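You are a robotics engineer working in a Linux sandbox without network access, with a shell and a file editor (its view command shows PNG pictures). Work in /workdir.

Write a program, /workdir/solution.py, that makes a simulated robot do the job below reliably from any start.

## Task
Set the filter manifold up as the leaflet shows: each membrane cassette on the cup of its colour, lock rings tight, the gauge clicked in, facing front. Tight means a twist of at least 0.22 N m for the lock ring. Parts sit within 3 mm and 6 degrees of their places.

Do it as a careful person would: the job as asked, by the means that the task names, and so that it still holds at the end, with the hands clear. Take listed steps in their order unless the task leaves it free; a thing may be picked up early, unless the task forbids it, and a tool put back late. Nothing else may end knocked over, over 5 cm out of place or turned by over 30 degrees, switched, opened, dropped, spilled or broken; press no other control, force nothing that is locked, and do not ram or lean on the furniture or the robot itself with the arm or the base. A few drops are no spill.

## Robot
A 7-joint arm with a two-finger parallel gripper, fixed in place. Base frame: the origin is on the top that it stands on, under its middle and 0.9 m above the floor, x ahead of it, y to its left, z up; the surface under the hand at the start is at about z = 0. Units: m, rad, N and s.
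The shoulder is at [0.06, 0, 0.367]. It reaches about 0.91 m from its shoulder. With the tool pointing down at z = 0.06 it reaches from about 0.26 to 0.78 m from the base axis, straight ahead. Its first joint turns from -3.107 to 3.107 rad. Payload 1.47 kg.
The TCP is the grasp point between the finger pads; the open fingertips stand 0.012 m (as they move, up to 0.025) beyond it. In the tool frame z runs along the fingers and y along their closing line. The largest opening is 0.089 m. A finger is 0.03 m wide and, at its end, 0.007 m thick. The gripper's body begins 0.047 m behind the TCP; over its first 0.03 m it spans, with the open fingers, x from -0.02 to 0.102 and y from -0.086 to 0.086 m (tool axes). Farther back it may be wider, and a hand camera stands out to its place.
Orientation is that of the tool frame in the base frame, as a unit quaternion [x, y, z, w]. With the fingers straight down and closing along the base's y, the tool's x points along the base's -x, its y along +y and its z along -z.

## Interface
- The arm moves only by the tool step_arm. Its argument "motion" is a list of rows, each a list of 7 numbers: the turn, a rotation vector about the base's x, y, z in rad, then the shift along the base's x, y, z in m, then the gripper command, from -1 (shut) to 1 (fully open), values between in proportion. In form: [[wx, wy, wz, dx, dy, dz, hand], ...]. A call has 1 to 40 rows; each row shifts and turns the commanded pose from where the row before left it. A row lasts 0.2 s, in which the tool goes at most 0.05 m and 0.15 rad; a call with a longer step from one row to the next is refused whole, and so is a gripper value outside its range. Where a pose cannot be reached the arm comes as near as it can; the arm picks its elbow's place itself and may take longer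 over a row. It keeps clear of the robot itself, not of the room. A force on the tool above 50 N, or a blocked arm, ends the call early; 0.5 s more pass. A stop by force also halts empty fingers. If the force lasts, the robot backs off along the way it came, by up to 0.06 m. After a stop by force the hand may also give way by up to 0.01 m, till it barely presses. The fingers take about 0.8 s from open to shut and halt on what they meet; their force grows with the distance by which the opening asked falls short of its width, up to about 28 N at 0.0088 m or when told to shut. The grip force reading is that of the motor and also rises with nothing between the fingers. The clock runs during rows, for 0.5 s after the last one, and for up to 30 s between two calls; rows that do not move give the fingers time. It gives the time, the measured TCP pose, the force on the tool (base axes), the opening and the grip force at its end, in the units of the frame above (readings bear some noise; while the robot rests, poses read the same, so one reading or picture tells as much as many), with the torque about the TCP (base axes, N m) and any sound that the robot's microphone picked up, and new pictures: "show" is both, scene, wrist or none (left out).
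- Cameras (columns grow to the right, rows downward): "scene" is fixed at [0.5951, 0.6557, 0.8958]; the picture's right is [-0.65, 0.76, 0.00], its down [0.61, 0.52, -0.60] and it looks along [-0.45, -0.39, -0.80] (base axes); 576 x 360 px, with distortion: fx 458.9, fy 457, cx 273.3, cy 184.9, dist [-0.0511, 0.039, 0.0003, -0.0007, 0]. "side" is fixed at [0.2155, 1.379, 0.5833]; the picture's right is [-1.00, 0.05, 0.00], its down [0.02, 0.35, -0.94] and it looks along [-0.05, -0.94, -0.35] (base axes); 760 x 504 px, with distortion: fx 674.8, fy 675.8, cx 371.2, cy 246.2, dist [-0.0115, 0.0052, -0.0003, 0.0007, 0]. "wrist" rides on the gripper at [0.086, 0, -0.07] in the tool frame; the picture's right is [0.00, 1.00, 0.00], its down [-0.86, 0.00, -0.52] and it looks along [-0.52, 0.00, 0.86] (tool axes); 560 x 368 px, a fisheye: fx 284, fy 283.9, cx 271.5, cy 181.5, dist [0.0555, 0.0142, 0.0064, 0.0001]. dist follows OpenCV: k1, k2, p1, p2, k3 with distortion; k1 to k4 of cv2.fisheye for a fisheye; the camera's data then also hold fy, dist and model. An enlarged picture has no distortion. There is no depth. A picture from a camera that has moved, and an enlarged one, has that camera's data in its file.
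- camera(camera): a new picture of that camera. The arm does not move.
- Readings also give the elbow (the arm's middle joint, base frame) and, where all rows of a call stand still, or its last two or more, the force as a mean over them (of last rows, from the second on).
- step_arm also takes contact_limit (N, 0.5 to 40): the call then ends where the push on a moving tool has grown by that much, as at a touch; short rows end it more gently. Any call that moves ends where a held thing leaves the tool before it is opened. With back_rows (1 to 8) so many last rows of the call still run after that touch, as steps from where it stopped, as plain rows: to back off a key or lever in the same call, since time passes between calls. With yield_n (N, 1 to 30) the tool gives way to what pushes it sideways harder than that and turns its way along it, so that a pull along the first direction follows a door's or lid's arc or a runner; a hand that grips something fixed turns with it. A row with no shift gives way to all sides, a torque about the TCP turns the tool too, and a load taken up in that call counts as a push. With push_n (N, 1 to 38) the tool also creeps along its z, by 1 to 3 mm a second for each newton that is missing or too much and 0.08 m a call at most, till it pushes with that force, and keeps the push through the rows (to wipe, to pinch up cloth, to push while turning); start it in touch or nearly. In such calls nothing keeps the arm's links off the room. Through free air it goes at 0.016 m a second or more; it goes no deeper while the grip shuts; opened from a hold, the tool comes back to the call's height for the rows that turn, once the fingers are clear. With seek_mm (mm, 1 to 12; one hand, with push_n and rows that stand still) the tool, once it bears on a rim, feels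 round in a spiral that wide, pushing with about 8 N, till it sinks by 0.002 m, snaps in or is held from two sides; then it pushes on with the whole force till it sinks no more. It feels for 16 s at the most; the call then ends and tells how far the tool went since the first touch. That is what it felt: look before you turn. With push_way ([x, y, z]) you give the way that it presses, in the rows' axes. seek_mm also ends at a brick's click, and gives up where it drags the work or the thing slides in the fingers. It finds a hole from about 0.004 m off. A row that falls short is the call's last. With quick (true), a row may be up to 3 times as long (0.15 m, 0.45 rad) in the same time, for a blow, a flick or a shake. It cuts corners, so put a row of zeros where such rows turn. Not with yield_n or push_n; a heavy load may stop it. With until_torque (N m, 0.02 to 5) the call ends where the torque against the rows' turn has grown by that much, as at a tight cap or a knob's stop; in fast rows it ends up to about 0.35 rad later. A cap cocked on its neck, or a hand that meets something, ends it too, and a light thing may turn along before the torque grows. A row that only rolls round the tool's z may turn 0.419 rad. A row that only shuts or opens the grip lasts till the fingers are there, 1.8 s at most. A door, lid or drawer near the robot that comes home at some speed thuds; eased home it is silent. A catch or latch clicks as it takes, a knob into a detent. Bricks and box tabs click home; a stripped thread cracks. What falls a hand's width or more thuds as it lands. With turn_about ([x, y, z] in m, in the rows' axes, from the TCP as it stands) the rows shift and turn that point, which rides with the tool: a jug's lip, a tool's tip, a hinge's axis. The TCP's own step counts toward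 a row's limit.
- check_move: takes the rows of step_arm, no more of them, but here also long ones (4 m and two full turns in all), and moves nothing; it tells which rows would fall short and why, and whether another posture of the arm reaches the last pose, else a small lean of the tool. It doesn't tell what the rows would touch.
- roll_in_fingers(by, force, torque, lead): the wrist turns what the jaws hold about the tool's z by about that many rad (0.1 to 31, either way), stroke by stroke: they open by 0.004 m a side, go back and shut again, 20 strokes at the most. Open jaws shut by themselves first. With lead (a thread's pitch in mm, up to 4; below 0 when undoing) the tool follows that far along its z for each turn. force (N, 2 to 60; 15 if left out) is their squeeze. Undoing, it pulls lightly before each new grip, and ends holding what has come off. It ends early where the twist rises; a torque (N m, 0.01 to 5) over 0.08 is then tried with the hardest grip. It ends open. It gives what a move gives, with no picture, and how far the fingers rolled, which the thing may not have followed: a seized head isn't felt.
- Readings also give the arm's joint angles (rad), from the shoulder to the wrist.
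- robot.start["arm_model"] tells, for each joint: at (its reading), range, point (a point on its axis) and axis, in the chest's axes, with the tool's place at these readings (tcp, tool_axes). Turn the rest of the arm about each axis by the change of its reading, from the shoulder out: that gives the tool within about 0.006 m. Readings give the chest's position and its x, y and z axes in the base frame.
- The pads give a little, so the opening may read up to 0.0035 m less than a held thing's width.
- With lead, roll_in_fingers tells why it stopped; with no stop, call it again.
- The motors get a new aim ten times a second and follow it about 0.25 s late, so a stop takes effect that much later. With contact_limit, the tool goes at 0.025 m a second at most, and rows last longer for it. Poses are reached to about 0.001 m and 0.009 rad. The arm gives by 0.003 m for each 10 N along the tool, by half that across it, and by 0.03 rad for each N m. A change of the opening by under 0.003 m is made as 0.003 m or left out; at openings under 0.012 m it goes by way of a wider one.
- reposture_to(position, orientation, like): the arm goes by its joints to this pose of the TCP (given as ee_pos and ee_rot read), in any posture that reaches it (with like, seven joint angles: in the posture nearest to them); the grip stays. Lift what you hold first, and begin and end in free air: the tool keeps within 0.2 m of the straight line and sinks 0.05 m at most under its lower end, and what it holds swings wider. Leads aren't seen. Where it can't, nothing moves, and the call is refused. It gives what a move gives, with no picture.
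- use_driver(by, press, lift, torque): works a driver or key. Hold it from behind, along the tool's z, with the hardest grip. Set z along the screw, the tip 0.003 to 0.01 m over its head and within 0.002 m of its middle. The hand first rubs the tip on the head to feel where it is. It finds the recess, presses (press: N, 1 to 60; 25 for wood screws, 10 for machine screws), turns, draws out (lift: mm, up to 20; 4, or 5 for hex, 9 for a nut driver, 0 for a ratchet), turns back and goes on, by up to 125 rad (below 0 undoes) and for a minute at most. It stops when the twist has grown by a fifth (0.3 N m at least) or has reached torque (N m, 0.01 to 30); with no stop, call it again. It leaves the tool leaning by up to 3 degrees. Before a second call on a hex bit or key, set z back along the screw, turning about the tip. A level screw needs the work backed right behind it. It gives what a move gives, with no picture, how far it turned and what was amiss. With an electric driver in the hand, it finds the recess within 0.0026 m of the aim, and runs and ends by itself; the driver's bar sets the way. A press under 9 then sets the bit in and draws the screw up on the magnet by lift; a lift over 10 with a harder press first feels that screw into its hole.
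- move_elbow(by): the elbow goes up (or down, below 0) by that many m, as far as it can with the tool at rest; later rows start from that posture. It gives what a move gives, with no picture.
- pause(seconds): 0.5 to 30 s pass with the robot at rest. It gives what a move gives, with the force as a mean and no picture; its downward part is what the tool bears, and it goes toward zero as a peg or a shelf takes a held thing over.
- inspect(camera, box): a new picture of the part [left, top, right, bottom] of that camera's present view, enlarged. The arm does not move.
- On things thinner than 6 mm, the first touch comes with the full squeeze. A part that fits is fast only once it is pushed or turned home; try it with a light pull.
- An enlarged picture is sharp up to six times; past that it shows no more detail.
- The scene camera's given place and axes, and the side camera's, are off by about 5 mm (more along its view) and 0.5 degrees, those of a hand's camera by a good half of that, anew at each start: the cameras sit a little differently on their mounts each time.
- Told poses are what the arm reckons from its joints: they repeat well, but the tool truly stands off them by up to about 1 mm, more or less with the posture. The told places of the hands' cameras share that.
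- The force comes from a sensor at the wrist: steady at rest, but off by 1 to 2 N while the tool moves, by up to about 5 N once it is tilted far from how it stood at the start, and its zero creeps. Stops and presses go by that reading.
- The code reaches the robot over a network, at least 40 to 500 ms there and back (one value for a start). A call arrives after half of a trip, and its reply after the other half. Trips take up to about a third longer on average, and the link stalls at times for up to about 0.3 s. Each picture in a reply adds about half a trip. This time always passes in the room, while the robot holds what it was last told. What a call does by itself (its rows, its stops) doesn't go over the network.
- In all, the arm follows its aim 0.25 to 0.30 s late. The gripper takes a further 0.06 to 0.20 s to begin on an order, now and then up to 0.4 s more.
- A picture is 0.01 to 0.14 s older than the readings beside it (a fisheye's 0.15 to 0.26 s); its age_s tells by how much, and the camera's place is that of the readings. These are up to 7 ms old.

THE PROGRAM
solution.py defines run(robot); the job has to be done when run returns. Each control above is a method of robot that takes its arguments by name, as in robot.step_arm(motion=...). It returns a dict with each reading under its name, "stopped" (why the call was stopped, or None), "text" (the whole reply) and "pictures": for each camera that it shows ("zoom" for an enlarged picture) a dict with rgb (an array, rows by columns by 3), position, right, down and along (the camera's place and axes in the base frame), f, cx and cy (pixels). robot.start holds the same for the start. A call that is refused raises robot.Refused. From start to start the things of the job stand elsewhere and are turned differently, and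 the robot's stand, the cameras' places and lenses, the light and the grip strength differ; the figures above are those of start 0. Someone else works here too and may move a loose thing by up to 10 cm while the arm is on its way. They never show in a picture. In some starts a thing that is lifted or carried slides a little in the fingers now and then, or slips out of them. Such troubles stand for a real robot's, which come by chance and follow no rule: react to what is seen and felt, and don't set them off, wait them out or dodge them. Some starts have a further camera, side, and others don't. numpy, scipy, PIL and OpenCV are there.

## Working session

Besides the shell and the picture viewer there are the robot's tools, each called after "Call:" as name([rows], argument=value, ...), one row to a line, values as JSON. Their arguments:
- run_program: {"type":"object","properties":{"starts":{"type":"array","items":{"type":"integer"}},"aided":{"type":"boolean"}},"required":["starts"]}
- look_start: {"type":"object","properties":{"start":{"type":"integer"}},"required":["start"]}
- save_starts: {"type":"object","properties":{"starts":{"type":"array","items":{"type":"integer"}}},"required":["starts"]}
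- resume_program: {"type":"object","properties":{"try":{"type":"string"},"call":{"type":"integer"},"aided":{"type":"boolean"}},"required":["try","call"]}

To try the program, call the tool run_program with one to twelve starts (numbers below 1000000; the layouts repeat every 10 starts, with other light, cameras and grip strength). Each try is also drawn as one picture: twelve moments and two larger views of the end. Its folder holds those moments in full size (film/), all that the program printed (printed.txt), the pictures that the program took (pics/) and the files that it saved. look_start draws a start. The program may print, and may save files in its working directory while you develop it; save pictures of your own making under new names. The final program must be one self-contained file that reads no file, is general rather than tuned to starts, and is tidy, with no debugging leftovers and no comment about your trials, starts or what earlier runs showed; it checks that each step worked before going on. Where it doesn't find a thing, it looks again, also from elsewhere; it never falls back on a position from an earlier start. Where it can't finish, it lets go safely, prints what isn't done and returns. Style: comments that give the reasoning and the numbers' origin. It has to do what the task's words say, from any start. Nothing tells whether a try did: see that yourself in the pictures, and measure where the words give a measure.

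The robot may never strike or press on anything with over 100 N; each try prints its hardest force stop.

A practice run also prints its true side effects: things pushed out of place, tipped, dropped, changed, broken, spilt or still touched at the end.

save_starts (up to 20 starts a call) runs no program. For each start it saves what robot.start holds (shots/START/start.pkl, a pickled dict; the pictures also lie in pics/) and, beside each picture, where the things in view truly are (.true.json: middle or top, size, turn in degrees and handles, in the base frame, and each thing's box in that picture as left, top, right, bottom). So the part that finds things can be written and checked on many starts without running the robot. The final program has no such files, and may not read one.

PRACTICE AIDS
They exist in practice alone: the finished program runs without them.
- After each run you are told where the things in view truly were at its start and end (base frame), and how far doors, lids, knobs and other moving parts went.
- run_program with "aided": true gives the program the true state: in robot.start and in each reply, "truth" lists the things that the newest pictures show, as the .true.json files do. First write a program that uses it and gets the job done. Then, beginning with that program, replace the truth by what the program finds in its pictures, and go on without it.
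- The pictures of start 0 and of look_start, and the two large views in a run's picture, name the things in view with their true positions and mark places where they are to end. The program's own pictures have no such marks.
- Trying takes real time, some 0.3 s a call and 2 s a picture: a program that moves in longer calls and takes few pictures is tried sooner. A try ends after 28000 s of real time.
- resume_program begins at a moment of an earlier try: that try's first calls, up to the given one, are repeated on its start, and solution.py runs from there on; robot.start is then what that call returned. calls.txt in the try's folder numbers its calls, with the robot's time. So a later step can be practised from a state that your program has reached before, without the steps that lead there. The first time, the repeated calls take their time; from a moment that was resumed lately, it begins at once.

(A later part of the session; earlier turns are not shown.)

```bash
cd /workdir; cat src/f_parts.py
```

```text
# ---------------------------------------------------------------------------------------------
# The parts, measured in enlarged pictures.  Each has its origin under its foot and z up its axis.
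# ---------------------------------------------------------------------------------------------
SUPPORT_SHAPE = [Lathe([(0, 0), (5, 0), (5, 14), (16, 14), (16, 34), (14, 34), (12.8, 32.8), (12.8, 30), (0, 30)],
                       [(16.1, 34.1), (13.9, 34.1), (12.9, 33), (12.9, 29.9), (16.1, 14.9), (5, 1)],
                       [(16.1, 15, 34), (5, 1, 14)])]
CASSETTE_SHAPE = [Lathe([(0, 0), (12.5, 0), (12.5, 10.3), (11.8, 11), (0, 11)],
                        [(9.07, 11.2), (12.52, 10.15), (12.53, 0.6)], [(12.53, 0.6, 10)])]
# A funnel is clear, but only the near halves of its lines show well, and the top one all round.
FUNNEL_SECTION = [(0, 0), (18.5, 0), (18.5, 9), (14.5, 9), (14.5, 66), (0, 66)]
FUNNEL_RIMS = [(18.55, 0.85), (18.65, 9.5), (14.6, 74.7)]
FUNNEL_SHAPE = [Lathe(FUNNEL_SECTION, FUNNEL_RIMS + [(14.8, 25.9 + 9 * k) for k in range(6)], [(14.6, 10, 75)])]
FUNNEL_SILHOUETTE = [Lathe(FUNNEL_SECTION, FUNNEL_RIMS, [(14.6, 10, 75), (18.6, 0, 9)])]
RING_SHAPE = [Lathe([(22, 0), (26, 0), (26, 30), (25, 31), (15.2, 31), (15.2, 25), (22, 25)],
                    [(26, 30.1), (15.2, 30.55), (25.85, 0), (21.5, 1)], [(26, 0, 30)])]
GAUGE_SHAPE = [Lathe([(0, 0), (4, 0), (4, 12), (8, 12), (8, 24), (0, 24)], [(4, 0), (8, 12)], [(4, 0, 12), (8, 12, 23)]),
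               Lathe([(0, 0), (20, 0), (20, 20), (0, 20)], [(20, 0.8), (20, 19.2), (17.5, 20)], [(20, 0, 20)],
                     pose(turn(0, np.pi / 2), [0, 10 * MM, 43 * MM]))]
CUP_SHAPE = [Lathe([(0, 47), (21, 47), (21, 75), (18, 75), (16.5, 73.3), (16.5, 62.7), (7, 62.7), (5.6, 61), (0, 61)],
                   [(21.1, 74.5), (18, 74.9), (16.5, 73.3), (6.95, 62.85), (5.5, 61.2), (21.2, 61.2), (21.2, 47.4)],
                   [(21.2, 48, 74)])]
PORT_SHAPE = [Lathe([(4.2, 38), (9, 38), (9, 54), (5.7, 54), (4.2, 52.5)],
                    [(9, 53.5), (5.6, 54), (4.4, 52.6)], [(9, 42, 53)])]
YAWS = np.radians(range(0, 360, 15))
SPINS = pose(turn(2, YAWS))


def drums(*sizes, frame=pose()):
    return [drum(frame, *np.array(size) * MM) for size in sizes]


def placed(things, frame):
    """Copies of lathes or solids whose frames were given in `frame`."""
    copies = [copy.copy(thing) for thing in things]
    for thing in copies:
        thing.frame = frame @ thing.frame
    return copies


@dataclass(frozen=True)
class Hold:
    """A way to hold a part, in mm: the width between the pads, the stretch of the part's axis beside
    which they may bear, and the hand's turn about that axis (for a part that isn't round)."""
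    width: float
    band: tuple
    spin: float = 0.0


@dataclass(eq=False)
class Kind:
    """A kind of part.  Heights are those of its foot above the bench, in mm."""
    name: str
    shape: list
    bulk: list
    skin: list  # circles on its surface at which its shade is read
    shades: tuple
    holds: tuple
    rests: tuple  # the ways it can lie on the bench, the upright one first if it has one
    seat: float  # when fitted
    release: float  # when let go: the pads can't follow a support or cassette into its recess
    entry: float  # when just clear of what it goes into or over
    clarity: float  # the least share of its outline that shows as an edge in an enlarged picture
    in_rack: float = 0  # in a hole of the rack; 0 if it has no stem

    @property
    def rough(self):
        """Its shape in a wide picture, in which a funnel's lines are too fine to show."""
        return FUNNEL_SILHOUETTE if self.shape is FUNNEL_SHAPE else self.shape

    @cached_property
    def corners(self):
        """Points round the ends and the middle of each of its drums."""
        a = np.radians(range(0, 360, 30))
        ring = np.concatenate([np.c_[np.cos(a), np.sin(a), 0 * a + z] for z in (-1, 0, 1)])
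        return np.concatenate([carry(d.frame, ring * np.array(d.half)[[0, 0, 1]]) for d in self.bulk])

    @cached_property
    def middle(self):
        return np.array([0, 0, self.corners[:, 2].max() / 2])

    @cached_property
    def size(self):
        return np.linalg.norm(self.corners - self.middle, axis=1).max()

    def resting(self, axes):
        """The pose with these axes in which it touches the bench and has its middle over the origin."""
        return pose(axes, [*-(axes @ self.middle)[:2], -(self.corners @ axes.T)[:, 2].min()])

    @cached_property
    def standing(self):
        """The poses in which it stands upright over the origin, on the bench or in the rack."""
        return list(pose(turn(2, YAWS[:12] if len(self.holds) > 1 else [0]), self.in_rack * MM * UP))

    @cached_property
    def lying(self):
        """The other poses in which it can rest over the origin."""
        return [self.resting(turn(2, yaw) @ axes) for axes in self.rests if axes[2, 2] < 0.99
                for yaw in (YAWS if axes[2, 2] > -0.99 else [0])]


def leans(*degrees):
    return tuple(turn(1, np.radians(degrees)))


COLOURS = {"red": 0, "yellow": 45, "blue": 220}  # hues in degrees
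SUPPORT = Kind("support", SUPPORT_SHAPE, drums((5, 0, 14), (16, 14, 34)), [(15, 34.1), (16.1, 24)], ("grey", "light"),
               (Hold(32, (14, 34)),), leans(52, 90, 180), seat=49, release=56, entry=75, clarity=0.55, in_rack=6)
CASSETTE = Kind("cassette", CASSETTE_SHAPE, drums((12.5, 0, 11)), [(11, 11.1), (12.6, 5)], tuple(COLOURS),
                (Hold(25, (0.5, 10.5)),), leans(0, 90, 180), seat=79, release=82.2, entry=83, clarity=0.6)
FUNNEL = Kind("funnel", FUNNEL_SHAPE, drums((18.5, 0, 9), (14.4, 9, 75)), [(14.4, 40)], ("grey", "light"),
              (Hold(29, (13, 74)),), leans(0, 93.5, 180), seat=83.5, release=84.5, entry=90, clarity=0.38)
RING = Kind("lock ring", RING_SHAPE, drums((26, 0, 31)), [(20.5, 31.1), (26.1, 15)], ("dark", "grey"),
            (Hold(52, (1, 30)),), leans(0, 90, 180), seat=69, release=75, entry=159, clarity=0.5)
GAUGE = Kind("gauge", GAUGE_SHAPE, drums((4, 0, 12), (8, 12, 24)) + drums((20, 0, 20), frame=GAUGE_SHAPE[1].frame),
             [(8.1, 18)], ("dark", "grey", "light", "yellow", "red"),
             tuple(Hold(*((40, (37, 49)) if k % 2 else (20, (26, 60))), k * np.pi / 2) for k in range(4)),
             (turn(0, np.pi / 2), *leans(112)), seat=42, release=42, entry=54, clarity=0.4, in_rack=8)
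ORDER = (SUPPORT, CASSETTE, FUNNEL, RING, GAUGE)  # the leaflet's steps
MANIFOLD_BULK = [box(pose(), np.array(low) * MM, np.array(high) * MM) for low, high in (
    ((-155, -16, 0), (155, 16, 44)), ((-175, -5, 20), (-155, 5, 38)),
    ((-138, -48, 0), (-112, 48, 18)), ((112, -48, 0), (138, 48, 18)))]
CUP_SPACING, PORT_OFFSET = 90 * MM, 142 * MM
HOLE_SPACING, RACK_WIDTH, RACK_HEIGHT = 60 * MM, 52 * MM, 20 * MM


@dataclass(eq=False)
class Part:
    kind: Kind
    frame: np.ndarray
    shade: str

    @property
    def middle(self):
        return carry(self.frame, [self.kind.middle])[0]


@dataclass(eq=False)
class Seat:
    """A cup (named by its colour) or the gauge's port, and the kinds of part that have been fitted on it."""
    name: str
    frame: np.ndarray
    stack: list = field(default_factory=list)
    fast: bool = False  # its ring is tight, or its gauge clicked in

    def place_of(self, height):
        return shifted(self.frame, height * MM * UP)

    def fitted(self, kind):
        """The pose of a part on it.  A ring rests on its thread until it is screwed down."""
        return self.place_of(kind.release if kind is RING and not self.fast else kind.seat)

    @property
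    def span(self):
        """The heights between which it shows, with what is on it."""
        tops = [kind.seat * MM + 2 * kind.middle[2] for kind in self.stack]
        return (0.038, max([0.054, *tops])) if self.name == "port" else (0.047, max([0.075, *tops]))

    @property
    def middle(self):
        return self.frame[:3, 3] + np.mean(self.span) * UP

    @property
    def size(self):
        return np.hypot(np.ptp(self.span) / 2, 0.021 if self.stack or self.name != "port" else 0.01)

    @property
    def shape(self):
        into = np.linalg.inv(self.frame)
        own = PORT_SHAPE if self.name == "port" else CUP_SHAPE
        return own + [lathe for kind in self.stack for lathe in placed(kind.shape, into @ self.fitted(kind))]

    @property
    def solids(self):
        own = drums((9, 40, 54) if self.name == "port" else (21.2, 40, 75), frame=self.frame)
        return own + [solid for kind in self.stack for solid in placed(kind.bulk, self.fitted(kind))]


class Fence:
    """The room in which the hand may move.  The shelf over the back of the bench is out of the camera's
    sight, so the hand keeps to the convex hull of the work (plus its own 0.17 m) and 0.55 m round the column."""
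    WAYS = turn(2, np.radians(range(0, 360, 15)))[:, :, 0]

    def __init__(self, points):
        self.reach = np.max([self.WAYS @ SHOULDER + 0.55] + [self.WAYS @ point + 0.17 for point in points], 0)

    def distance(self, points):
        return (self.reach - points @ self.WAYS.T).min(-1)


class Bench:
    """What is known of the bench.  The manifold's x points to its port, and its front is on its -y side."""

    def __init__(self):
        self.leaflets, self.seats, self.loose = [], [], []
        self.holes = []  # places on the bench under the rack's holes
        self.places = []  # wherever a thing of the job is or has been
        self.fixtures = []  # the manifold's body and the rack
        self.screens = []  # the fixtures and the leaflets
        self.bare = np.zeros((0, 4))  # spots of empty bench, with the room round each

    def update(self):
        """Work out the fixtures anew.  The rack is known piece by piece from its holes."""
        self.fixtures = placed(MANIFOLD_BULK, self.seats[1].frame) if self.seats else []
        for hole in self.holes:
            nearest = sorted(self.holes, key=lambda other: np.linalg.norm(other - hole))[:2]
            half = np.array([HOLE_SPACING, RACK_WIDTH, RACK_HEIGHT]) / 2
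            self.fixtures.append(Solid(pose(in_line(nearest)[:3, :3], hole + half * UP), tuple(half)))
        self.screens[:] = self.fixtures + self.leaflets

    def set_manifold(self, places, names):
        """Note where the cups and, last, the port are."""
        known = {seat.name: seat for seat in self.seats}
        self.seats = [known.get(name) or Seat(name, pose()) for name in names]
        for seat, place in zip(self.seats, places):
            seat.frame = pose(in_line(places[:3])[:3, :3], place)
        self.places += list(places)
        self.update()

    def add(self, part):
        self.loose.append(part)
        self.places.append(part.middle)
        hole = part.frame[:3, 3] * [1, 1, 0]
        if part.frame[2, 2] > 0.99 and abs(part.frame[2, 3] / MM - part.kind.in_rack) < 3 < part.kind.in_rack:
            self.holes = [other for other in self.holes if np.linalg.norm(other - hole) > HOLE_SPACING / 2] + [hole]
            self.update()

    def steps_left(self):
        """The (kind, seat) that are still to do, in the leaflet's order."""
        return [(kind, seat) for kind in ORDER for seat in (self.seats[3:] if kind is GAUGE else self.seats[:3])
                if kind not in seat.stack or kind in (RING, GAUGE) and not seat.fast]

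    def missing(self, kind):
        """How many parts of a kind are neither fitted nor known to lie somewhere."""
        known = sum(kind in seat.stack for seat in self.seats) + sum(part.kind is kind for part in self.loose)
        return max((1 if kind is GAUGE else 3) - known, 0)

    def things(self, without=None):
        return (self.screens + [solid for seat in self.seats for solid in seat.solids]
                + [solid for part in self.loose if part is not without for solid in placed(part.kind.bulk, part.frame)])

    def solids(self, without=None):
        return self.things(without) + STAND + [BENCH, Fence(self.places)]

    def shapes(self, near, without=None):
        """The (shape, frame) that may hide something at a point, but for the one in the frame `without`."""
        shapes = [(seat.shape, seat.frame) for seat in self.seats] + [(p.kind.shape, p.frame) for p in self.loose]
        return [(shape, frame) for shape, frame in shapes
                if frame is not without and np.linalg.norm((frame[:3, 3] - near)[:2]) < 0.11]
```

```bash
cd /workdir; cat src/g_survey.py src/h_eye.py
```

```text
# ---------------------------------------------------------------------------------------------
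# Finding things in wide pictures.
# ---------------------------------------------------------------------------------------------
def triangulate(views):
    """Points in space for the printed or patterned spots that two pictures share, and where they were seen from."""
    sift, spots, points = cv2.SIFT_create(contrastThreshold=0.012), [], [np.zeros((0, 6))]
    for view in views:
        keys, marks = sift.detectAndCompute(cv2.cvtColor(view.rgb, cv2.COLOR_RGB2GRAY), None)
        rays = view.rays(np.array([key.pt for key in keys]).reshape(-1, 2))
        free = view.shows(view.eye + 0.2 * rays)
        if free.sum() > 2:
            spots.append((view.eye, rays[free], marks[free]))
    for (eye_a, rays_a, marks_a), (eye_b, rays_b, marks_b) in combinations(spots, 2):
        pairs = np.array([(m.queryIdx, m.trainIdx) for m, n in cv2.BFMatcher().knnMatch(marks_a, marks_b, k=2)
                          if m.distance < 0.85 * n.distance], int).reshape(-1, 2)
        a, b = rays_a[pairs[:, 0]], rays_b[pairs[:, 1]]
        normal, base = np.cross(a, b), eye_b - eye_a
        sine = np.linalg.norm(normal, axis=1) + 1e-9
        depth = np.sum(np.cross(base, b) * normal, 1) / sine ** 2
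        meet = (sine > 0.2) & (np.abs(normal @ base) / sine < 5 * MM) & (depth > 0.08) & (depth < 0.8)
        points.append(np.c_[eye_a + depth[:, None] * a, eye_a + 0 * a][meet])
    return np.hsplit(np.concatenate(points), 2)


def find_leaflets(views):
    """Solids for the leaflets: sheets of 420 x 300 mm that stand on the bench and lean back by 28 degrees."""
    lean, solids = np.radians(28), []
    yaws, lines = np.radians(np.arange(0, 360, 1.5)), np.arange(0.15, 1.0, 0.004)
    points, eyes = triangulate(views)
    left = (points[:, 2] > 0.03) & (points[:, 2] < 0.28)
    while True:
        points, eyes = points[left], eyes[left]
        # For each way of facing, every point votes for the line on which its sheet would stand.
        feet = np.c_[-np.sin(yaws), np.cos(yaws), np.full(len(yaws), -np.tan(lean))] @ points.T
        votes = np.array([np.convolve(np.histogram(row, lines)[0], [1, 2, 3, 2, 1], "same") for row in feet])
        facing, line = np.unravel_index(votes.argmax(), votes.shape)
        frame = pose(turn(2, yaws[facing])) @ pose(turn(0, -lean), [0, lines[line] + 0.002, 0])
        x, y, z = carry(np.linalg.inv(frame), points).T
        along = np.sort(x[np.abs(y) < 0.012])
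        if len(along) < 20:
            return solids
        first = along[np.argmax(np.searchsorted(along, along + 0.42) - np.arange(len(along)))]
        sheet = (x >= first) & (x < first + 0.42) & (np.abs(y) < 0.012)
        low, high = np.percentile(x[sheet], [1, 99])
        unseen = np.clip(0.42 - (high - low), 0.015, 0.06)
        left = (np.abs(y) > 0.05) | (x < low - 0.1) | (x > high + 0.1)
        if np.sum(z[sheet] > 0.11) >= max(8, 0.15 * sheet.sum()):  # only a leaflet is that tall
            solids.append(box(frame, (low - unseen, 0, 0), (high + unseen, 0.1, 0.3), 10 * MM))
            left &= ~blocks(solids[-1], eyes + unit(points - eyes), eyes)  # its look-alike panels give false points


# The bench is mapped in 5 mm cells and searched in squares of 10 x 10 cells, as far as the arm reaches.
MAP = np.stack(np.meshgrid(np.arange(-50, 200), np.arange(-190, 190), [2], indexing="ij"), -1)[:, :, 0] * 5 * MM


def squares(cells):
    return cells.reshape(len(cells) // 10, 10, -1, 10, *cells.shape[2:]).swapaxes(1, 2).reshape(-1, 100, *cells.shape[2:])


SPOTS = squares(MAP).mean(1) * [1, 1, 0]


def clutter(views):
    """How strong the edges are in each cell: under 0.2 on bare bench, over 0.5 on things, NaN if unseen."""
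    total, weight = np.zeros(MAP.shape[:2]), np.zeros(MAP.shape[:2])
    for view in views:
        nearness = view.shows(MAP.reshape(-1, 3)).reshape(total.shape) / np.sum((MAP - view.eye) ** 2, -1)
        strength = sample(view.edges(1.4)[0], view.project(MAP))[..., 0]
        total += nearness * np.minimum(np.sqrt(strength) / 0.08, 1)
        weight += nearness
    return np.where(weight > 0, cv2.GaussianBlur(total / np.maximum(weight, 1e-9), (0, 0), 1.5), np.nan)


def busy_spots(cells):
    return SPOTS[(squares(cells) > 0.35).any(1) & (np.linalg.norm(SPOTS[:, :2] - SHOULDER[:2], axis=1) < 0.9)]


def bare_spots(cells, beside):
    """(x, y, 0, room) of spots with over 45 mm of bare bench all round.  The floor looks bare too,
    so they have to be on the same bare stretch as one of the places `beside`."""
    room = cv2.distanceTransform(np.uint8(cells < 0.3), cv2.DIST_L2, 5) * 5 * MM
    stretches = cv2.connectedComponents(np.uint8(room > 0.01))[1]
    near = np.min([np.linalg.norm(MAP - place, axis=-1) for place in beside], 0) < 0.07
    bare = np.isin(stretches, stretches[near]) & (room > 0.045)
    return np.dstack([MAP * [1, 1, 0], room])[::4, ::4][bare[::4, ::4]]


def shade(views, shape, frame, skin, share=0.25):
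    """'red', 'yellow', 'blue', 'dark', 'grey' or 'light'.  Hues lie so far apart that a colour cast doesn't matter."""
    hue, saturation, brightness = paint(views, shape, frame, skin).T
    coloured = (saturation > 0.33) & (brightness > 0.2)
    if coloured.sum() > share * len(hue):
        return max(COLOURS, key=lambda name: np.cos(np.radians(hue[coloured] - COLOURS[name])).sum())
    return ("dark", "grey", "light")[np.searchsorted([0.28, 0.5], np.median(brightness) if len(hue) else 0.4)]


def best_views(views, point, count):
    seeing = [view for view in views if view.shows(point + grid(0.015, 0.015), 6).mean() > 0.6]
    return sorted(seeing, key=lambda view: view.pixel_size(point))[:count]


def scan(views, shape, middle, rests, spots, suits, most):
    """The best poses of a shape that lies in one of the `rests` at one of the spots and that `suits`."""
    def strongest(found, count):
        kept = []
        for score, frame in sorted(found, key=lambda item: -item[0]):
            apart = [np.linalg.norm(carry(frame - other, [middle, 2 * middle]), axis=1).max() for _, other in kept]
            if len(kept) < count and score > 0.15 and min(apart, default=1) > 0.015 and suits(frame):
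                kept.append((score, frame))
        return kept

    found = []
    for spot in spots:
        near = best_views(views, spot + carry(rests[0], [middle])[0], 3)
        found += [climb(near, shape, shifted(rest, spot), [(28, 4)]) for rest in rests]
    return strongest([climb(views, shape, frame, [(6, 2)]) for _, frame in strongest(found, 2 * most)], most)


def find_manifold(views, spots):
    """The manifold's pose and its cups' colours from barb to port, or None: three coloured bands in a row."""
    def band(frame):  # from above it is a thin sickle, and the camera may still be a few mm off
        return shade(views, CUP_SHAPE, frame, [(21.4, 59), (21.4, 54), (21.4, 49), (25, 49)], share=0.025)

    cups = scan(views, CUP_SHAPE, 0.06 * UP, [pose()], spots, lambda frame: band(frame) in COLOURS, 10)
    rows = []
    for (_, first), (_, second) in permutations(cups, 2):
        span = (second - first)[:3, 3]
        for count in (1, 2):  # the two are neighbours or the two ends
            if abs(np.linalg.norm(span) - count * CUP_SPACING) < 0.012:
                start = pose(turn(2, np.arctan2(span[1], span[0])), first[:3, 3])
                fits = [climb(views, CUP_SHAPE, shifted(start, i * span / count), [(6, 2)]) for i in range(3)]
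                colours = [band(at) for _, at in fits]
                if set(colours) == set(COLOURS):
                    rows.append((sum(score for score, _ in fits), [at[:3, 3] for _, at in fits], colours))
    if not rows:
        return None
    _, places, colours = max(rows, key=lambda row: row[0])
    ways = []
    for step in (1, -1):
        frame = in_line(places[::step])
        port = climb(views, PORT_SHAPE, frame @ pose(place=[PORT_OFFSET, 0, 0]), [(4, 2)])
        brass = shade(views, PORT_SHAPE, port[1], [(7.5, 54.1)]) == "yellow"
        ways.append((port[0] + brass, frame, colours[::step]))
    return max(ways, key=lambda way: way[0])[1:]


# ---------------------------------------------------------------------------------------------
# The wrist camera.
# ---------------------------------------------------------------------------------------------
class Eye:
    """Takes pictures with the arm at rest and measures things in them."""

    def __init__(self, arm, bench):
        self.arm, self.bench = arm, bench
        self.mount = pose()
        self.drifts = []
        self.lens = arm.robot.camera(camera="wrist")["pictures"]["wrist"]

    def view_from(self, tool, opening):
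        """The camera as it would stand with the tool there, for working out what it would see."""
        right, down, along, position = (tool @ CAMERA_ON_TOOL)[:3].T
        picture = dict(self.lens, right=right, down=down, along=along, position=position)
        return View(picture, opening, self.mount, self.bench.screens)

    def developed(self, picture):
        """The camera's told place is steadily about 1 mm off the tool's, which is what the arm goes by."""
        self.drifts.append(picture["position"] - (self.arm.tool @ CAMERA_ON_TOOL)[:3, 3])
        picture = dict(picture, position=picture["position"] - np.mean(self.drifts[-20:], 0))
        return View(picture, self.arm.width, self.mount, self.bench.screens)

    def wide(self):
        self.arm.rest()
        return self.developed(self.arm.robot.camera(camera="wrist")["pictures"]["wrist"])

    def close(self, point, radius):
        """An enlarged picture of a ball of this radius round a point."""
        self.arm.rest()
        view = self.view_from(self.arm.tool, self.arm.width)
        half = np.clip(1.1 * radius / view.pixel_size(point), 31, 170)  # 31 px: the sixfold limit of detail
        middle = np.clip(view.project(point), half, view.size - half)
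        reply = self.arm.robot.inspect(camera="wrist", box=np.r_[middle - half, middle + half].tolist())
        return self.developed(reply["pictures"]["zoom"])

    def calibrate(self, sightings, places):
        """Work out the camera's mount, and the places, from (number of a place, view, where it appeared).

        A sighting is good to 0.4 mm across the line of sight and 1 mm along it; the mount is told to
        2.5 mm and 0.3 degrees, and things stand on the bench, at z = 0, to the arm's 0.5 mm.
        """
        seen = [(i, view.told, carry(np.linalg.inv(view.frame), [point])[0]) for i, view, point in sightings]

        def unpack(x):
            return nudged(pose(), x[:6] * np.repeat([2.5 * MM, 0.005], 3)), places + x[6:].reshape(-1, 3) * MM

        def misses(x):
            mount, moved = unpack(x)
            found = [x[:6], moved[:, 2] / (0.5 * MM)]
            for i, told, local in seen:
                miss = carry(np.linalg.inv(told @ mount), moved[i:i + 1])[0] - local
                depth = miss @ unit(local) * unit(local)
                found.append(2 * np.arcsinh(((miss - depth) / (0.4 * MM) + depth / MM) / 2))
            return np.concatenate(found)

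        self.mount[:], places = unpack(least_squares(misses, np.zeros(6 + places.size)).x)
        return places


def foremost(tries, count):
    """The poses of the best few of some (score, pose)."""
    return [frame for _, frame in sorted(tries, key=lambda item: -item[0])[:count]]


def turned(kind, frame, axis, angle):
    """A part's pose after a turn about an axis through its middle."""
    middle = carry(frame, [kind.middle])[0]
    return pose(rotation(angle * axis), middle) @ shifted(frame, -middle)


def locate(views, kind, frame, reach, others, yaws=(0,)):
    """Measure a part that rests within `reach` mm of a pose, give or take a turn; returns (pose, quality)."""
    upright = kind is not GAUGE and abs(frame[2, 2]) > 0.99
    tries = [climb(views, kind.shape, turned(kind, frame, UP, yaw), [(reach, 1.5), (1.5, 0.5)], others=others)
             for yaw in ((0,) if upright else yaws)]
    return refine(views, kind.shape, foremost(tries, 1)[0], freedom(2, 0.7, 0.015, 0 if upright else 0.08), others)


def likeliest(views, kind, fits, others):
    """Of some (pose, quality), the one that explains the most edges.  A cassette that is upside down
    shows all the outline that it has on an upright one too, so the share alone would not do."""
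    return max(fits, key=lambda fit: (fit[1] - 0.4) * sum(
        len(view.outline(kind.shape, fit[0], 2 * MM, others)[0]) for view in views))


def locate_fallen(views, kind, middle, others):
    """Measure a part that rests on the bench in any way, near a point; returns (pose, quality)."""
    tries = [climb(views, kind.rough, shifted(rest, middle * [1, 1, 0]), [(14, 2)], others=others)
             for rest in kind.standing + kind.lying]
    fits = [locate(views, kind, start, 6, others, np.radians(range(-9, 10, 3))) for start in foremost(tries, 6)]
    return likeliest(views, kind, fits, others)


def locate_askew(views, kind, middle, others):
    """Measure a part that leans on something, in two or more pictures; returns (pose, quality).

    The ways that its axis may point are tried so closely that its ends are never more than 3 mm off.
    """
    count = int(4 * np.pi * (kind.size / 0.005) ** 2)
    axes = turn(2, np.arange(count) * np.pi * (3 - np.sqrt(5))) @ turn(1, np.arccos(np.linspace(1, -1, count)))
    if kind is GAUGE:  # it stands in a hole or lies, but leans only a little
        axes = np.array([rest[:3, :3] for rest in kind.standing + kind.lying])
    starts = pose(axes, middle - axes @ kind.middle)
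    fits = []
    for start in foremost([climb(views, kind.rough, start, [(15, 3)], np.eye(3), others) for start in starts], 8):
        tries = [climb(views, kind.shape, turned(kind, start, nudge, 1), [(3, 1)], np.eye(3), others)
                 for nudge in grid(0.002, 0.002, np.eye(3)) / kind.size]
        fits.append(refine(views, kind.shape, foremost(tries, 1)[0], freedom(2, 2, 0.08, 0.08), others))
    return likeliest(views, kind, fits, others)


def locate_held(view, kind, frame):
    """Measure a part in the fingers; returns (pose, quality).  Between flat pads it can only slide and pitch.

    One picture tells its pose to about 1 mm and 2 degrees, which is no better than the grasp was aimed.
    So a small difference is only half believed; a large one means that it has slid, and that is downward.
    """
    x, y, z = view.tool[:3, :3].T
    side = unit(np.cross(y, UP))
    down, pads = np.cross(y, side), view.tool[:3, 3] + 0.015 * z

    def spread(sink, slide, pitch):
        pivot = np.cross(y, frame[:3, 3] - pads)
        return np.array([[*down * sink * MM, 0, 0, 0], [*side * slide * MM, 0, 0, 0], [*y * 0.5 * MM, 0, 0, 0],
                         [*pivot * pitch, *y * pitch], [0, 0, 0, *x * 0.008]]).T

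    def unlikely(start, offsets):
        """What a pose gives up against others that look the same: 0.01 a mm sideways and 0.005 a degree."""
        moved = carry(start @ np.linalg.inv(frame), [pads])[0] + offsets - pads
        return 10 * np.abs(moved @ side) + 0.3 * angle_between(start[:3, 2], frame[:3, 2])

    def best(start, offsets, step):
        scores = match([view], kind.shape, start, offsets, step) - unlikely(start, offsets)
        return scores.max(), shifted(start, offsets[scores.argmax()])

    sinks, slides = np.meshgrid(np.arange(-0.008, 2 * kind.middle[2], 1.5 * MM), np.arange(-9, 10, 1.5) * MM)
    tries = []
    for pitch in np.radians(range(-32, 33, 4)):
        pitched = pose(rotation(pitch * y), pads) @ shifted(frame, -pads)
        _, start = best(pitched, np.outer(sinks, down) + np.outer(slides, side), 1.5 * MM)
        tries.append(best(start, grid(1.5 * MM, 0.5 * MM, np.array([down, side, y])), 0.5 * MM))
    fits = [refine([view], kind.shape, start, spread(2, 0.7, 0.05)) for start in foremost(tries, 3)]
    slid = max(fits, key=lambda fit: fit[1] - 2 * unlikely(fit[0], 0))
    kept = refine([view], kind.shape, frame, spread(0.6, 0.6, 0.012))
    return slid if slid[1] > kept[1] + 0.08 else kept


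def dial_side_up(views, frame):
    """The gauge's pose with the white dial, not the black back, on its -y side."""
    front, back = (np.sum(paint(views, GAUGE_SHAPE, frame, [(12, z)], GAUGE_SHAPE[1].frame)[:, 2].clip(0, 0.7) - 0.35)
                   for z in (20.1, -0.1))
    return frame if front >= back else frame @ pose(turn(2, np.pi))
```

```bash
cd /workdir; cat src/i_plan.py src/j_scout.py
```

```text
# ---------------------------------------------------------------------------------------------
# Choosing grasps.  A grasp is the tool's pose in the part's frame.  The hand may lean about the
# fingers' closing line by any angle, which serves beside the stand, far out, and for fallen parts.
# ---------------------------------------------------------------------------------------------
FINGER_GAP = 6 * MM  # between a part and each open finger; parts are measured to about 1 mm
RELEASE_GAP = 3.5 * MM  # less will do for letting go, as the part is then midway between them
SQUEEZE = 10 * MM  # asking for 8.8 mm less than a part's width gives the full grip
CLEAR_HEIGHT = 0.095  # the tallest loose part, a funnel, is 75 mm high


@cache
def grasp_groups(kind):
    """For each hold and lean, the grasps that are firm and leave the palm clear: (hold, grasps, costs)."""
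    groups = []
    for hold in kind.holds:
        width = hold.width * MM
        axis = np.arange(*hold.band, 0.5)[:, None] * MM * UP
        for lean in np.radians(range(-150, 151, 15)):
            # The part's axis passes through one of these points of the pad, at any height.
            pads = np.array([(x, 0, -back) for x, back in ((0, 0), (-9, 0), (9, 0), (0, 8), (0, 16))]) * MM
            pads = pads[:1 if lean == 0 else 5] + fingertip(width) * UP
            step = max(1, np.ptp(hold.band) // 20) * (1 if lean == 0 else 2)
            heights = np.arange(hold.band[0] - 4, hold.band[1], step) * MM
            axes = turn(2, hold.spin) @ turn(1, np.pi + lean)
            grasps = pose(axes, (heights[:, None, None] * UP - pads @ axes.T).reshape(-1, 3))
            x, _, z = np.moveaxis(carry(np.linalg.inv(grasps), axis) - fingertip(width) * UP, -1, 0)
            touch = (np.abs(x) < PAD_HALF_WIDTH - MM) & (z < 0) & (z > 2 * MM - PAD_LENGTH)
            length = touch.sum(1) * 0.5 * MM
            centre = (touch @ axis[:, 2]) / np.maximum(touch.sum(1), 1)
            costs = 1.3 * abs(lean) + 6 * MM / (length + MM) + 8 * np.abs(centre - kind.middle[2])
            costs += 15 * np.abs(np.sum(touch * x, 1)) / np.maximum(touch.sum(1), 1)
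            palm = hand_gap(grasps, hand_balls(width + 2 * FINGER_GAP), kind.bulk)
            good = (length >= (9 if hold.width == 40 else 4) * MM) & (palm > 0)
            if good.any():
                groups.append((hold, grasps[good], costs[good]))
    return sorted(groups, key=lambda group: group[2].min())


@dataclass(eq=False)
class Stop:
    """Where a part is picked up or put down: the poses it may have there, and how far it must rise to be free."""
    frames: np.ndarray
    rise: float = 20 * MM  # the longest stem is 14 mm
    gap: float = RELEASE_GAP
    landmark: tuple = None  # (shape, pose) of what the camera should see there
    seat: Seat = None


def stop_at(kind, frames, **details):
    frames = np.reshape(frames, (-1, 1, 4, 4))
    return Stop((frames if kind is GAUGE else frames @ SPINS).reshape(-1, 4, 4), **details)


def seat_stop(kind, seat):
    rise = (kind.entry - kind.release + 9) * MM
    return stop_at(kind, seat.place_of(kind.release), rise=rise, landmark=(seat.shape, seat.frame), seat=seat)


def part_stop(part):
    return stop_at(part.kind, part.frame, gap=FINGER_GAP, landmark=(part.kind.shape, part.frame))


def way_in(tools, rise):
    """Four poses for each tool pose: hovering over all loose things, halfway, straight above, and itself."""
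    above = shifted(tools, rise * UP)
    hover = shifted(above, -max(0.06 - rise, 0.015) * tools[..., :3, 2])
    hover[..., 2, 3] = np.maximum(hover[..., 2, 3], CLEAR_HEIGHT + 0.025)
    return np.stack([hover, (hover + above) / 2, above, tools], -3)


@dataclass(eq=False)
class Leg:
    """The way in to a stop: the tool's poses, the posture at the first of them, and the part's pose at the last."""
    cost: float
    tools: np.ndarray
    joints: np.ndarray
    frame: np.ndarray


class Planner:
    def __init__(self, arm, eye, bench):
        self.arm, self.eye, self.bench = arm, eye, bench
        self.refused = []  # tool poses that the robot would not go to

    def hand_costs(self, part, hold, grasps, stop, slack=0.0):
        """The ways in for all grasps and all the stop's poses, and what each costs in nearness to other things."""
        solids, balls = self.bench.solids(part), hand_balls(hold.width * MM + 2 * stop.gap)
        ways = way_in(stop.frames @ grasps[:, None], stop.rise)
        # What the part stands on is meant to be close.  The tips stand further out once they have closed.
        foot = stop.frames[0, :3, 3]
        under = [solid for solid in solids if solid is BENCH or solid.distance(foot) < 0.03 and solid not in STAND]
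        shut = hand_balls(hold.width * MM)
        costs = np.where(hand_gap(ways[:, :, 3], np.r_[balls, shut[shut[:, 3] == 0]], under) < -slack, np.inf, 0.0)
        free = np.isfinite(costs)
        room = hand_gap(ways[free], balls, [solid for solid in solids if solid not in under]).min(1, initial=1)
        carried = (ways @ np.linalg.inv(grasps)[:, None, None])[free][:, :2]
        room = np.minimum(room, hand_gap(carried, np.c_[part.kind.corners, 0 * part.kind.corners[:, 0]], solids).min(1) + 0.006)
        costs[free] = 1.5 * crowding(room, 0.012)
        for tool in self.refused:
            costs[np.abs(ways[:, :, 3] - tool).max((-1, -2)) < 0.02] = np.inf
        return ways, costs

    def best_leg(self, part, hold, ways, costs, stop):
        """The best of the ways in for one grasp, counting the arm's posture and the camera's view."""
        opening, best = hold.width * MM + 2 * stop.gap, Leg(np.inf, None, None, None)
        free = np.flatnonzero(np.isfinite(costs))
        rough = costs[free] + rough_postures(ways[free][:, ::3], self.arm.joints)[1].min(-1).max(-1)
        for i, estimate in sorted(zip(free, rough), key=lambda item: item[1])[:10]:
            if estimate >= best.cost:
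                break
            cost, joints = posture_path(ways[i], hand_balls(opening), self.bench.solids(part), self.arm.joints)
            if np.isfinite(cost) and stop.landmark:
                others = self.bench.shapes(stop.frames[0, :3, 3], stop.landmark[1])
                share = self.eye.view_from(ways[i, 0], opening).outline(*stop.landmark, 5 * MM, others)[2]
                cost += 3 * max(0.8 - share, 0)
            if cost + costs[i] < best.cost:
                best = Leg(cost + costs[i], ways[i], joints[0], stop.frames[i])
        return best

    def leg(self, part, hold, grasp, stop):
        """The way to put a held part down at a stop, or None.  It may have slid, so the tips may just touch there."""
        ways, costs = self.hand_costs(part, hold, grasp[None], stop, slack=3.5 * MM)
        leg = self.best_leg(part, hold, ways[0], costs[0], stop) if np.isfinite(costs).any() else None
        return leg if leg and np.isfinite(leg.cost) else None

    def transfer(self, part, start, goal):
        """The best grasp that serves at both stops, as (hold, grasp, leg at the start), or None."""
        best, least = None, np.inf
        for hold, grasps, costs in grasp_groups(part.kind):
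            if least < costs.min() + 1.0:  # two legs cost about 1 at the best
                break
            ends = []
            for stop in (start, goal):
                ways, more = self.hand_costs(part, hold, grasps, stop)
                free = np.isfinite(more).any(1)
                ends = [(w[free], m[free], s) for w, m, s in ends + [(ways, more, stop)]]
                grasps, costs = grasps[free], costs[free]
                if not free.any():
                    break
            # A higher grasp often clears more turns of the hand, and so more postures of the arm.
            promise = costs + sum(more.min(1, initial=9) + np.isinf(more).mean(1) for _, more, _ in ends)
            widest = np.argsort(sum(np.isinf(more).mean(1) for _, more, _ in ends) + 0.01 * costs)
            for i in dict.fromkeys([*np.argsort(promise)[:1], *widest[:1]]):
                first = self.best_leg(part, hold, ends[0][0][i], ends[0][1][i], start)
                if costs[i] + first.cost < least:
                    total = costs[i] + first.cost + self.best_leg(part, hold, ends[1][0][i], ends[1][1][i], goal).cost
                    if total < least:
                        best, least = (hold, grasps[i], first), total
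        return best

    def parking(self, part, goal=None):
        """Stops at which to put a part down, those from which it can go on to the goal first."""
        kind, things = part.kind, self.bench.things(part) + self.bench.leaflets + STAND
        places = np.r_[self.bench.bare, np.reshape(self.bench.holes, (-1, 3))] 
        stops = []
        if kind.in_rack:
            others = [other.frame[:3, 3] for other in self.bench.loose]
            for hole in sorted(self.bench.holes, key=lambda hole: abs(np.linalg.norm(hole[:2] - SHOULDER[:2]) - 0.45)):
                if all(np.linalg.norm(hole - other) > 0.02 for other in others):
                    stops.append(stop_at(kind, pose(turn(2, YAWS if kind is GAUGE else 0), hole + kind.in_rack * MM * UP)))
        return stops

    def stroke(self, seat):
        """The longest turn of an upright hand round a lock ring, as (tool pose at its start, angle, hover posture).

        The pads take the ring's top 7 mm, which keeps the palm 2 mm above the funnel with the ring home.
        """
        opening = RING.holds[0].width * MM + 2 * FINGER_GAP
        balls, solids = hand_balls(opening), self.bench.solids()
        tools = seat.place_of(RING.seat + 24) @ SPINS[::-1] @ pose(turn(1, np.pi), fingertip(RING.holds[0].width * MM) * UP)
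        costs = crowding(hand_gap(tools, balls, [s for s in solids if s.distance(seat.place_of(100)[:3, 3]) > 0.01]), 0.008)
        for tool in self.refused:
            costs[np.abs(tools - tool).max((-1, -2)) < 0.02] = np.inf
        options = []
        for steps in (12, 9, 6, 4, 2):
            for first in range(len(tools)):
                turns = np.arange(first, first + steps + 1) % len(tools)
                if np.isfinite(costs[turns]).all():
                    path = np.array([shifted(tools[first], 0.075 * UP), *tools[turns]])
                    cost, joints = posture_path(path, balls, solids, self.arm.joints)
                    options.append((cost + costs[turns].max() + 6 / steps, first, steps, joints))
            best = min(options, key=lambda option: option[0], default=[np.inf])
            if best[0] < 6 / steps + 1.5:
                break
        return (tools[best[1]], np.radians(15 * best[2]), best[3][0]) if np.isfinite(best[0]) else None


# ---------------------------------------------------------------------------------------------
# Taking stock of the bench.
# ---------------------------------------------------------------------------------------------
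SWEEP_HEIGHT = 0.31  # keeps the fingertips 30 mm above a leaflet that hasn't been found yet


def stations(point):
    """Tool poses that have the camera look at a point from all round, 40 degrees off the vertical:
    steep enough to see past neighbours, flat enough to show a clear funnel's lines apart."""
    level = SPINS[::2, :3, :3] @ turn(1, np.pi)
    sight = level @ [-np.sin(0.7), 0, np.cos(0.7)]
    return np.concatenate([pose(axes, point - distance * sight - axes @ CAMERA_ON_TOOL[:3, 3])
                           for axes in (level, level @ turn(1, -0.35)) for distance in (0.25, 0.32)])


class Scout:
    def __init__(self, arm, eye, bench):
        self.arm, self.eye, self.bench = arm, eye, bench
        self.first_clutter = None

    def go_to(self, tool, floor=CLEAR_HEIGHT):
        balls, solids = hand_balls(self.arm.opening), self.bench.solids()
        cost, joints = posture_path(tool[None], balls, solids, self.arm.joints)
        return np.isfinite(cost) and self.arm.travel(joints[0], balls, solids, floor)

    def sweep(self, aside):
        """Wide pictures of all that the arm reaches: an arc looking inward at the stand, then one looking out."""
        self.arm.grip(FULL_OPENING)
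        arcs = [(bearing, 0.33, np.pi) for bearing in range(-80, 81, 40)]
        arcs += [(bearing, 0.36, 0.2) for bearing in np.linspace(90, -90, 9)]
        views = []
        for bearing, radius, spin in arcs:
            way = turn(2, np.radians(bearing + aside))
            tool = pose(way @ turn(2, spin) @ turn(1, np.pi), way @ [radius, 0, SWEEP_HEIGHT] + [SHOULDER[0], 0, 0])
            if self.go_to(tool, SWEEP_HEIGHT - 0.025):
                views.append(self.eye.wide())
        return views

    def face(self, shape, frame, middle, earlier):
        """Go to where the camera sees a shape well, from another side than in the `earlier` views."""
        balls, solids = hand_balls(self.arm.opening), self.bench.solids()
        tools = stations(middle)
        tools = tools[(hand_gap(tools, balls, solids) > 0.01) & (tools[:, 2, 3] > CLEAR_HEIGHT + 0.025)]
        sights = middle - (tools @ CAMERA_ON_TOOL)[:, :3, 3]
        costs = rough_postures(tools, self.arm.joints)[1].min(-1, initial=np.inf) + 6 * np.linalg.norm(sights, axis=1)
        for view in earlier:
            costs += 5 * np.maximum(0.9 - angle_between(sights, middle - view.eye), 0)
        others = self.bench.shapes(middle, frame)
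        for i in np.flatnonzero(np.isfinite(costs)):
            costs[i] += 4 * (1 - self.eye.view_from(tools[i], self.arm.opening).outline(shape, frame, 6 * MM, others)[2])
        return any(np.isfinite(costs[i]) and self.go_to(tools[i]) for i in np.argsort(costs)[:6])

    def calibrate(self):
        """Look at the cups and the port from four sides.  That measures them, and the camera's mount too."""
        seats, sides, shots = self.bench.seats, [], []
        for _ in range(4):
            if self.face(seats[1].shape, seats[1].frame, seats[1].middle, sides):
                sides.append(self.eye.view_from(self.arm.tool, self.arm.opening))
                shots += [(i, self.eye.close(seat.middle, 0.035)) for i, seat in enumerate(seats)
                          if sides[-1].shows(seat.middle + grid(0.02, 0.02), 10).mean() > 0.8]
        for reach in (9, 2):
            sightings = []
            for i, view in shots:
                shape, others = seats[i].shape, self.bench.shapes(seats[i].middle, seats[i].frame)
                _, frame = climb([view], shape, seats[i].frame, [(reach, 1.5), (1.5, 0.5)], view.frame[:3, :2].T, others)
                frame, quality = refine([view], shape, frame, freedom(3, 3, 0), others)
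                if quality > 0.55:
                    sightings.append((i, view, frame[:3, 3]))
            if len(sightings) < 6:
                return False
            places = self.eye.calibrate(sightings, np.array([seat.frame[:3, 3] for seat in seats]))
            self.bench.set_manifold(places, [seat.name for seat in seats])
        return True

    def survey(self):
        """Find the leaflets, the manifold and the parts; if need be, look again from in between."""
        self.arm.move(shifted(self.arm.tool, max(SWEEP_HEIGHT + 0.02 - self.arm.tool[2, 3], 0) * UP), step=0.04)
        views = []
        for aside in (0, 11, -6):
            views += self.sweep(aside)
            self.bench.leaflets[:] = find_leaflets(views[-14:])
            found = find_manifold(views, busy_spots(clutter(views)))
            if found:
                frame, colours = found
                places = carry(frame, np.outer([-CUP_SPACING, 0, CUP_SPACING, PORT_OFFSET], [1, 0, 0]))
                self.bench.set_manifold(places, [*colours, "port"])
                if self.calibrate():
                    self.first_clutter = clutter(views)
                    return self.take_stock(views, self.first_clutter, fallen=False)
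        raise Failed("the manifold was not found")

    def search(self, attempt):
        """Look over the bench again: first where it has changed, then everywhere and from in between."""
        views = self.sweep((0, 11, -6)[attempt % 3])
        for part in list(self.bench.loose):
            near = best_views(views, part.middle, 3)
            others = self.bench.shapes(part.middle, part.frame)
            if near and climb(near, part.kind.rough, part.frame, [(2, 2)], others=others)[0] < 0.22:
                self.bench.loose.remove(part)
        cells = clutter(views)
        self.take_stock(views, cells if attempt else cells - self.first_clutter + 0.15, fallen=True)

    def take_stock(self, views, cells, fallen):
        """Look for the parts that aren't accounted for.  The plainest to see come first, and rule out their places."""
        for kind in (CASSETTE, RING, SUPPORT, GAUGE, FUNNEL):
            missing = self.bench.missing(kind)
            for frame in self.candidates(views, kind, busy_spots(cells), fallen, missing + 3) if missing else ():
                if self.bench.missing(kind) and self.vacant(kind, frame):
                    self.confirm(kind, frame)
        parts = [part.frame[:3, 3] for part in self.bench.loose]
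        self.bench.bare = bare_spots(clutter(views), parts + [seat.frame[:3, 3] for seat in self.bench.seats])

    def vacant(self, kind, frame):
        middle = carry(frame, [kind.middle])[0]
        return (all(solid.distance(middle) > 0 for solid in self.bench.things() + self.bench.leaflets + STAND[:2])
                and all(np.linalg.norm((part.middle - middle)[:2]) > 0.02 for part in self.bench.loose))

    def candidates(self, views, kind, spots, fallen, most):
        def suits(frame):
            share = 0.08 if kind is CASSETTE else 0.4  # at a rough pose the thin coloured rim is mostly missed
            return self.vacant(kind, frame) and shade(views, kind.shape, frame, kind.skin, share) in kind.shades

        rests = [pose(turn(2, yaw), kind.in_rack * MM * UP) for yaw in (YAWS[:12] if kind is GAUGE else [0])]
        if kind is GAUGE and len(self.bench.holes) > 1 and not fallen:
            row = [2 * a - b for a, b in permutations(self.bench.holes, 2) if np.linalg.norm(a - b) < 1.2 * HOLE_SPACING]
            spots = row or spots
        if fallen:
            rests += lying_rests(kind)
        return [frame for _, frame in scan(views, kind.rough, kind.middle, rests, spots, suits, most)]

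    def confirm(self, kind, frame):
        """Look closely at what may be a part, from a second side if in doubt, and note it if it is one."""
        views, middle = [], carry(frame, [kind.middle])[0]
        others = self.bench.shapes(middle)
        while len(views) < 2 and self.face(kind.shape, frame, middle, views):
            views.append(self.eye.close(middle, kind.size + 0.012))
            found, quality = locate(views, kind, frame, 6, others, np.radians(range(-16, 17, 8)))
            colour = shade(views, kind.shape, found, kind.skin)
            if quality > kind.clarity * (1 if len(views) == 2 else 1.25) and colour in kind.shades:
                self.bench.add(Part(kind, dial_side_up(views, found) if kind is GAUGE else found, colour))
                return
```

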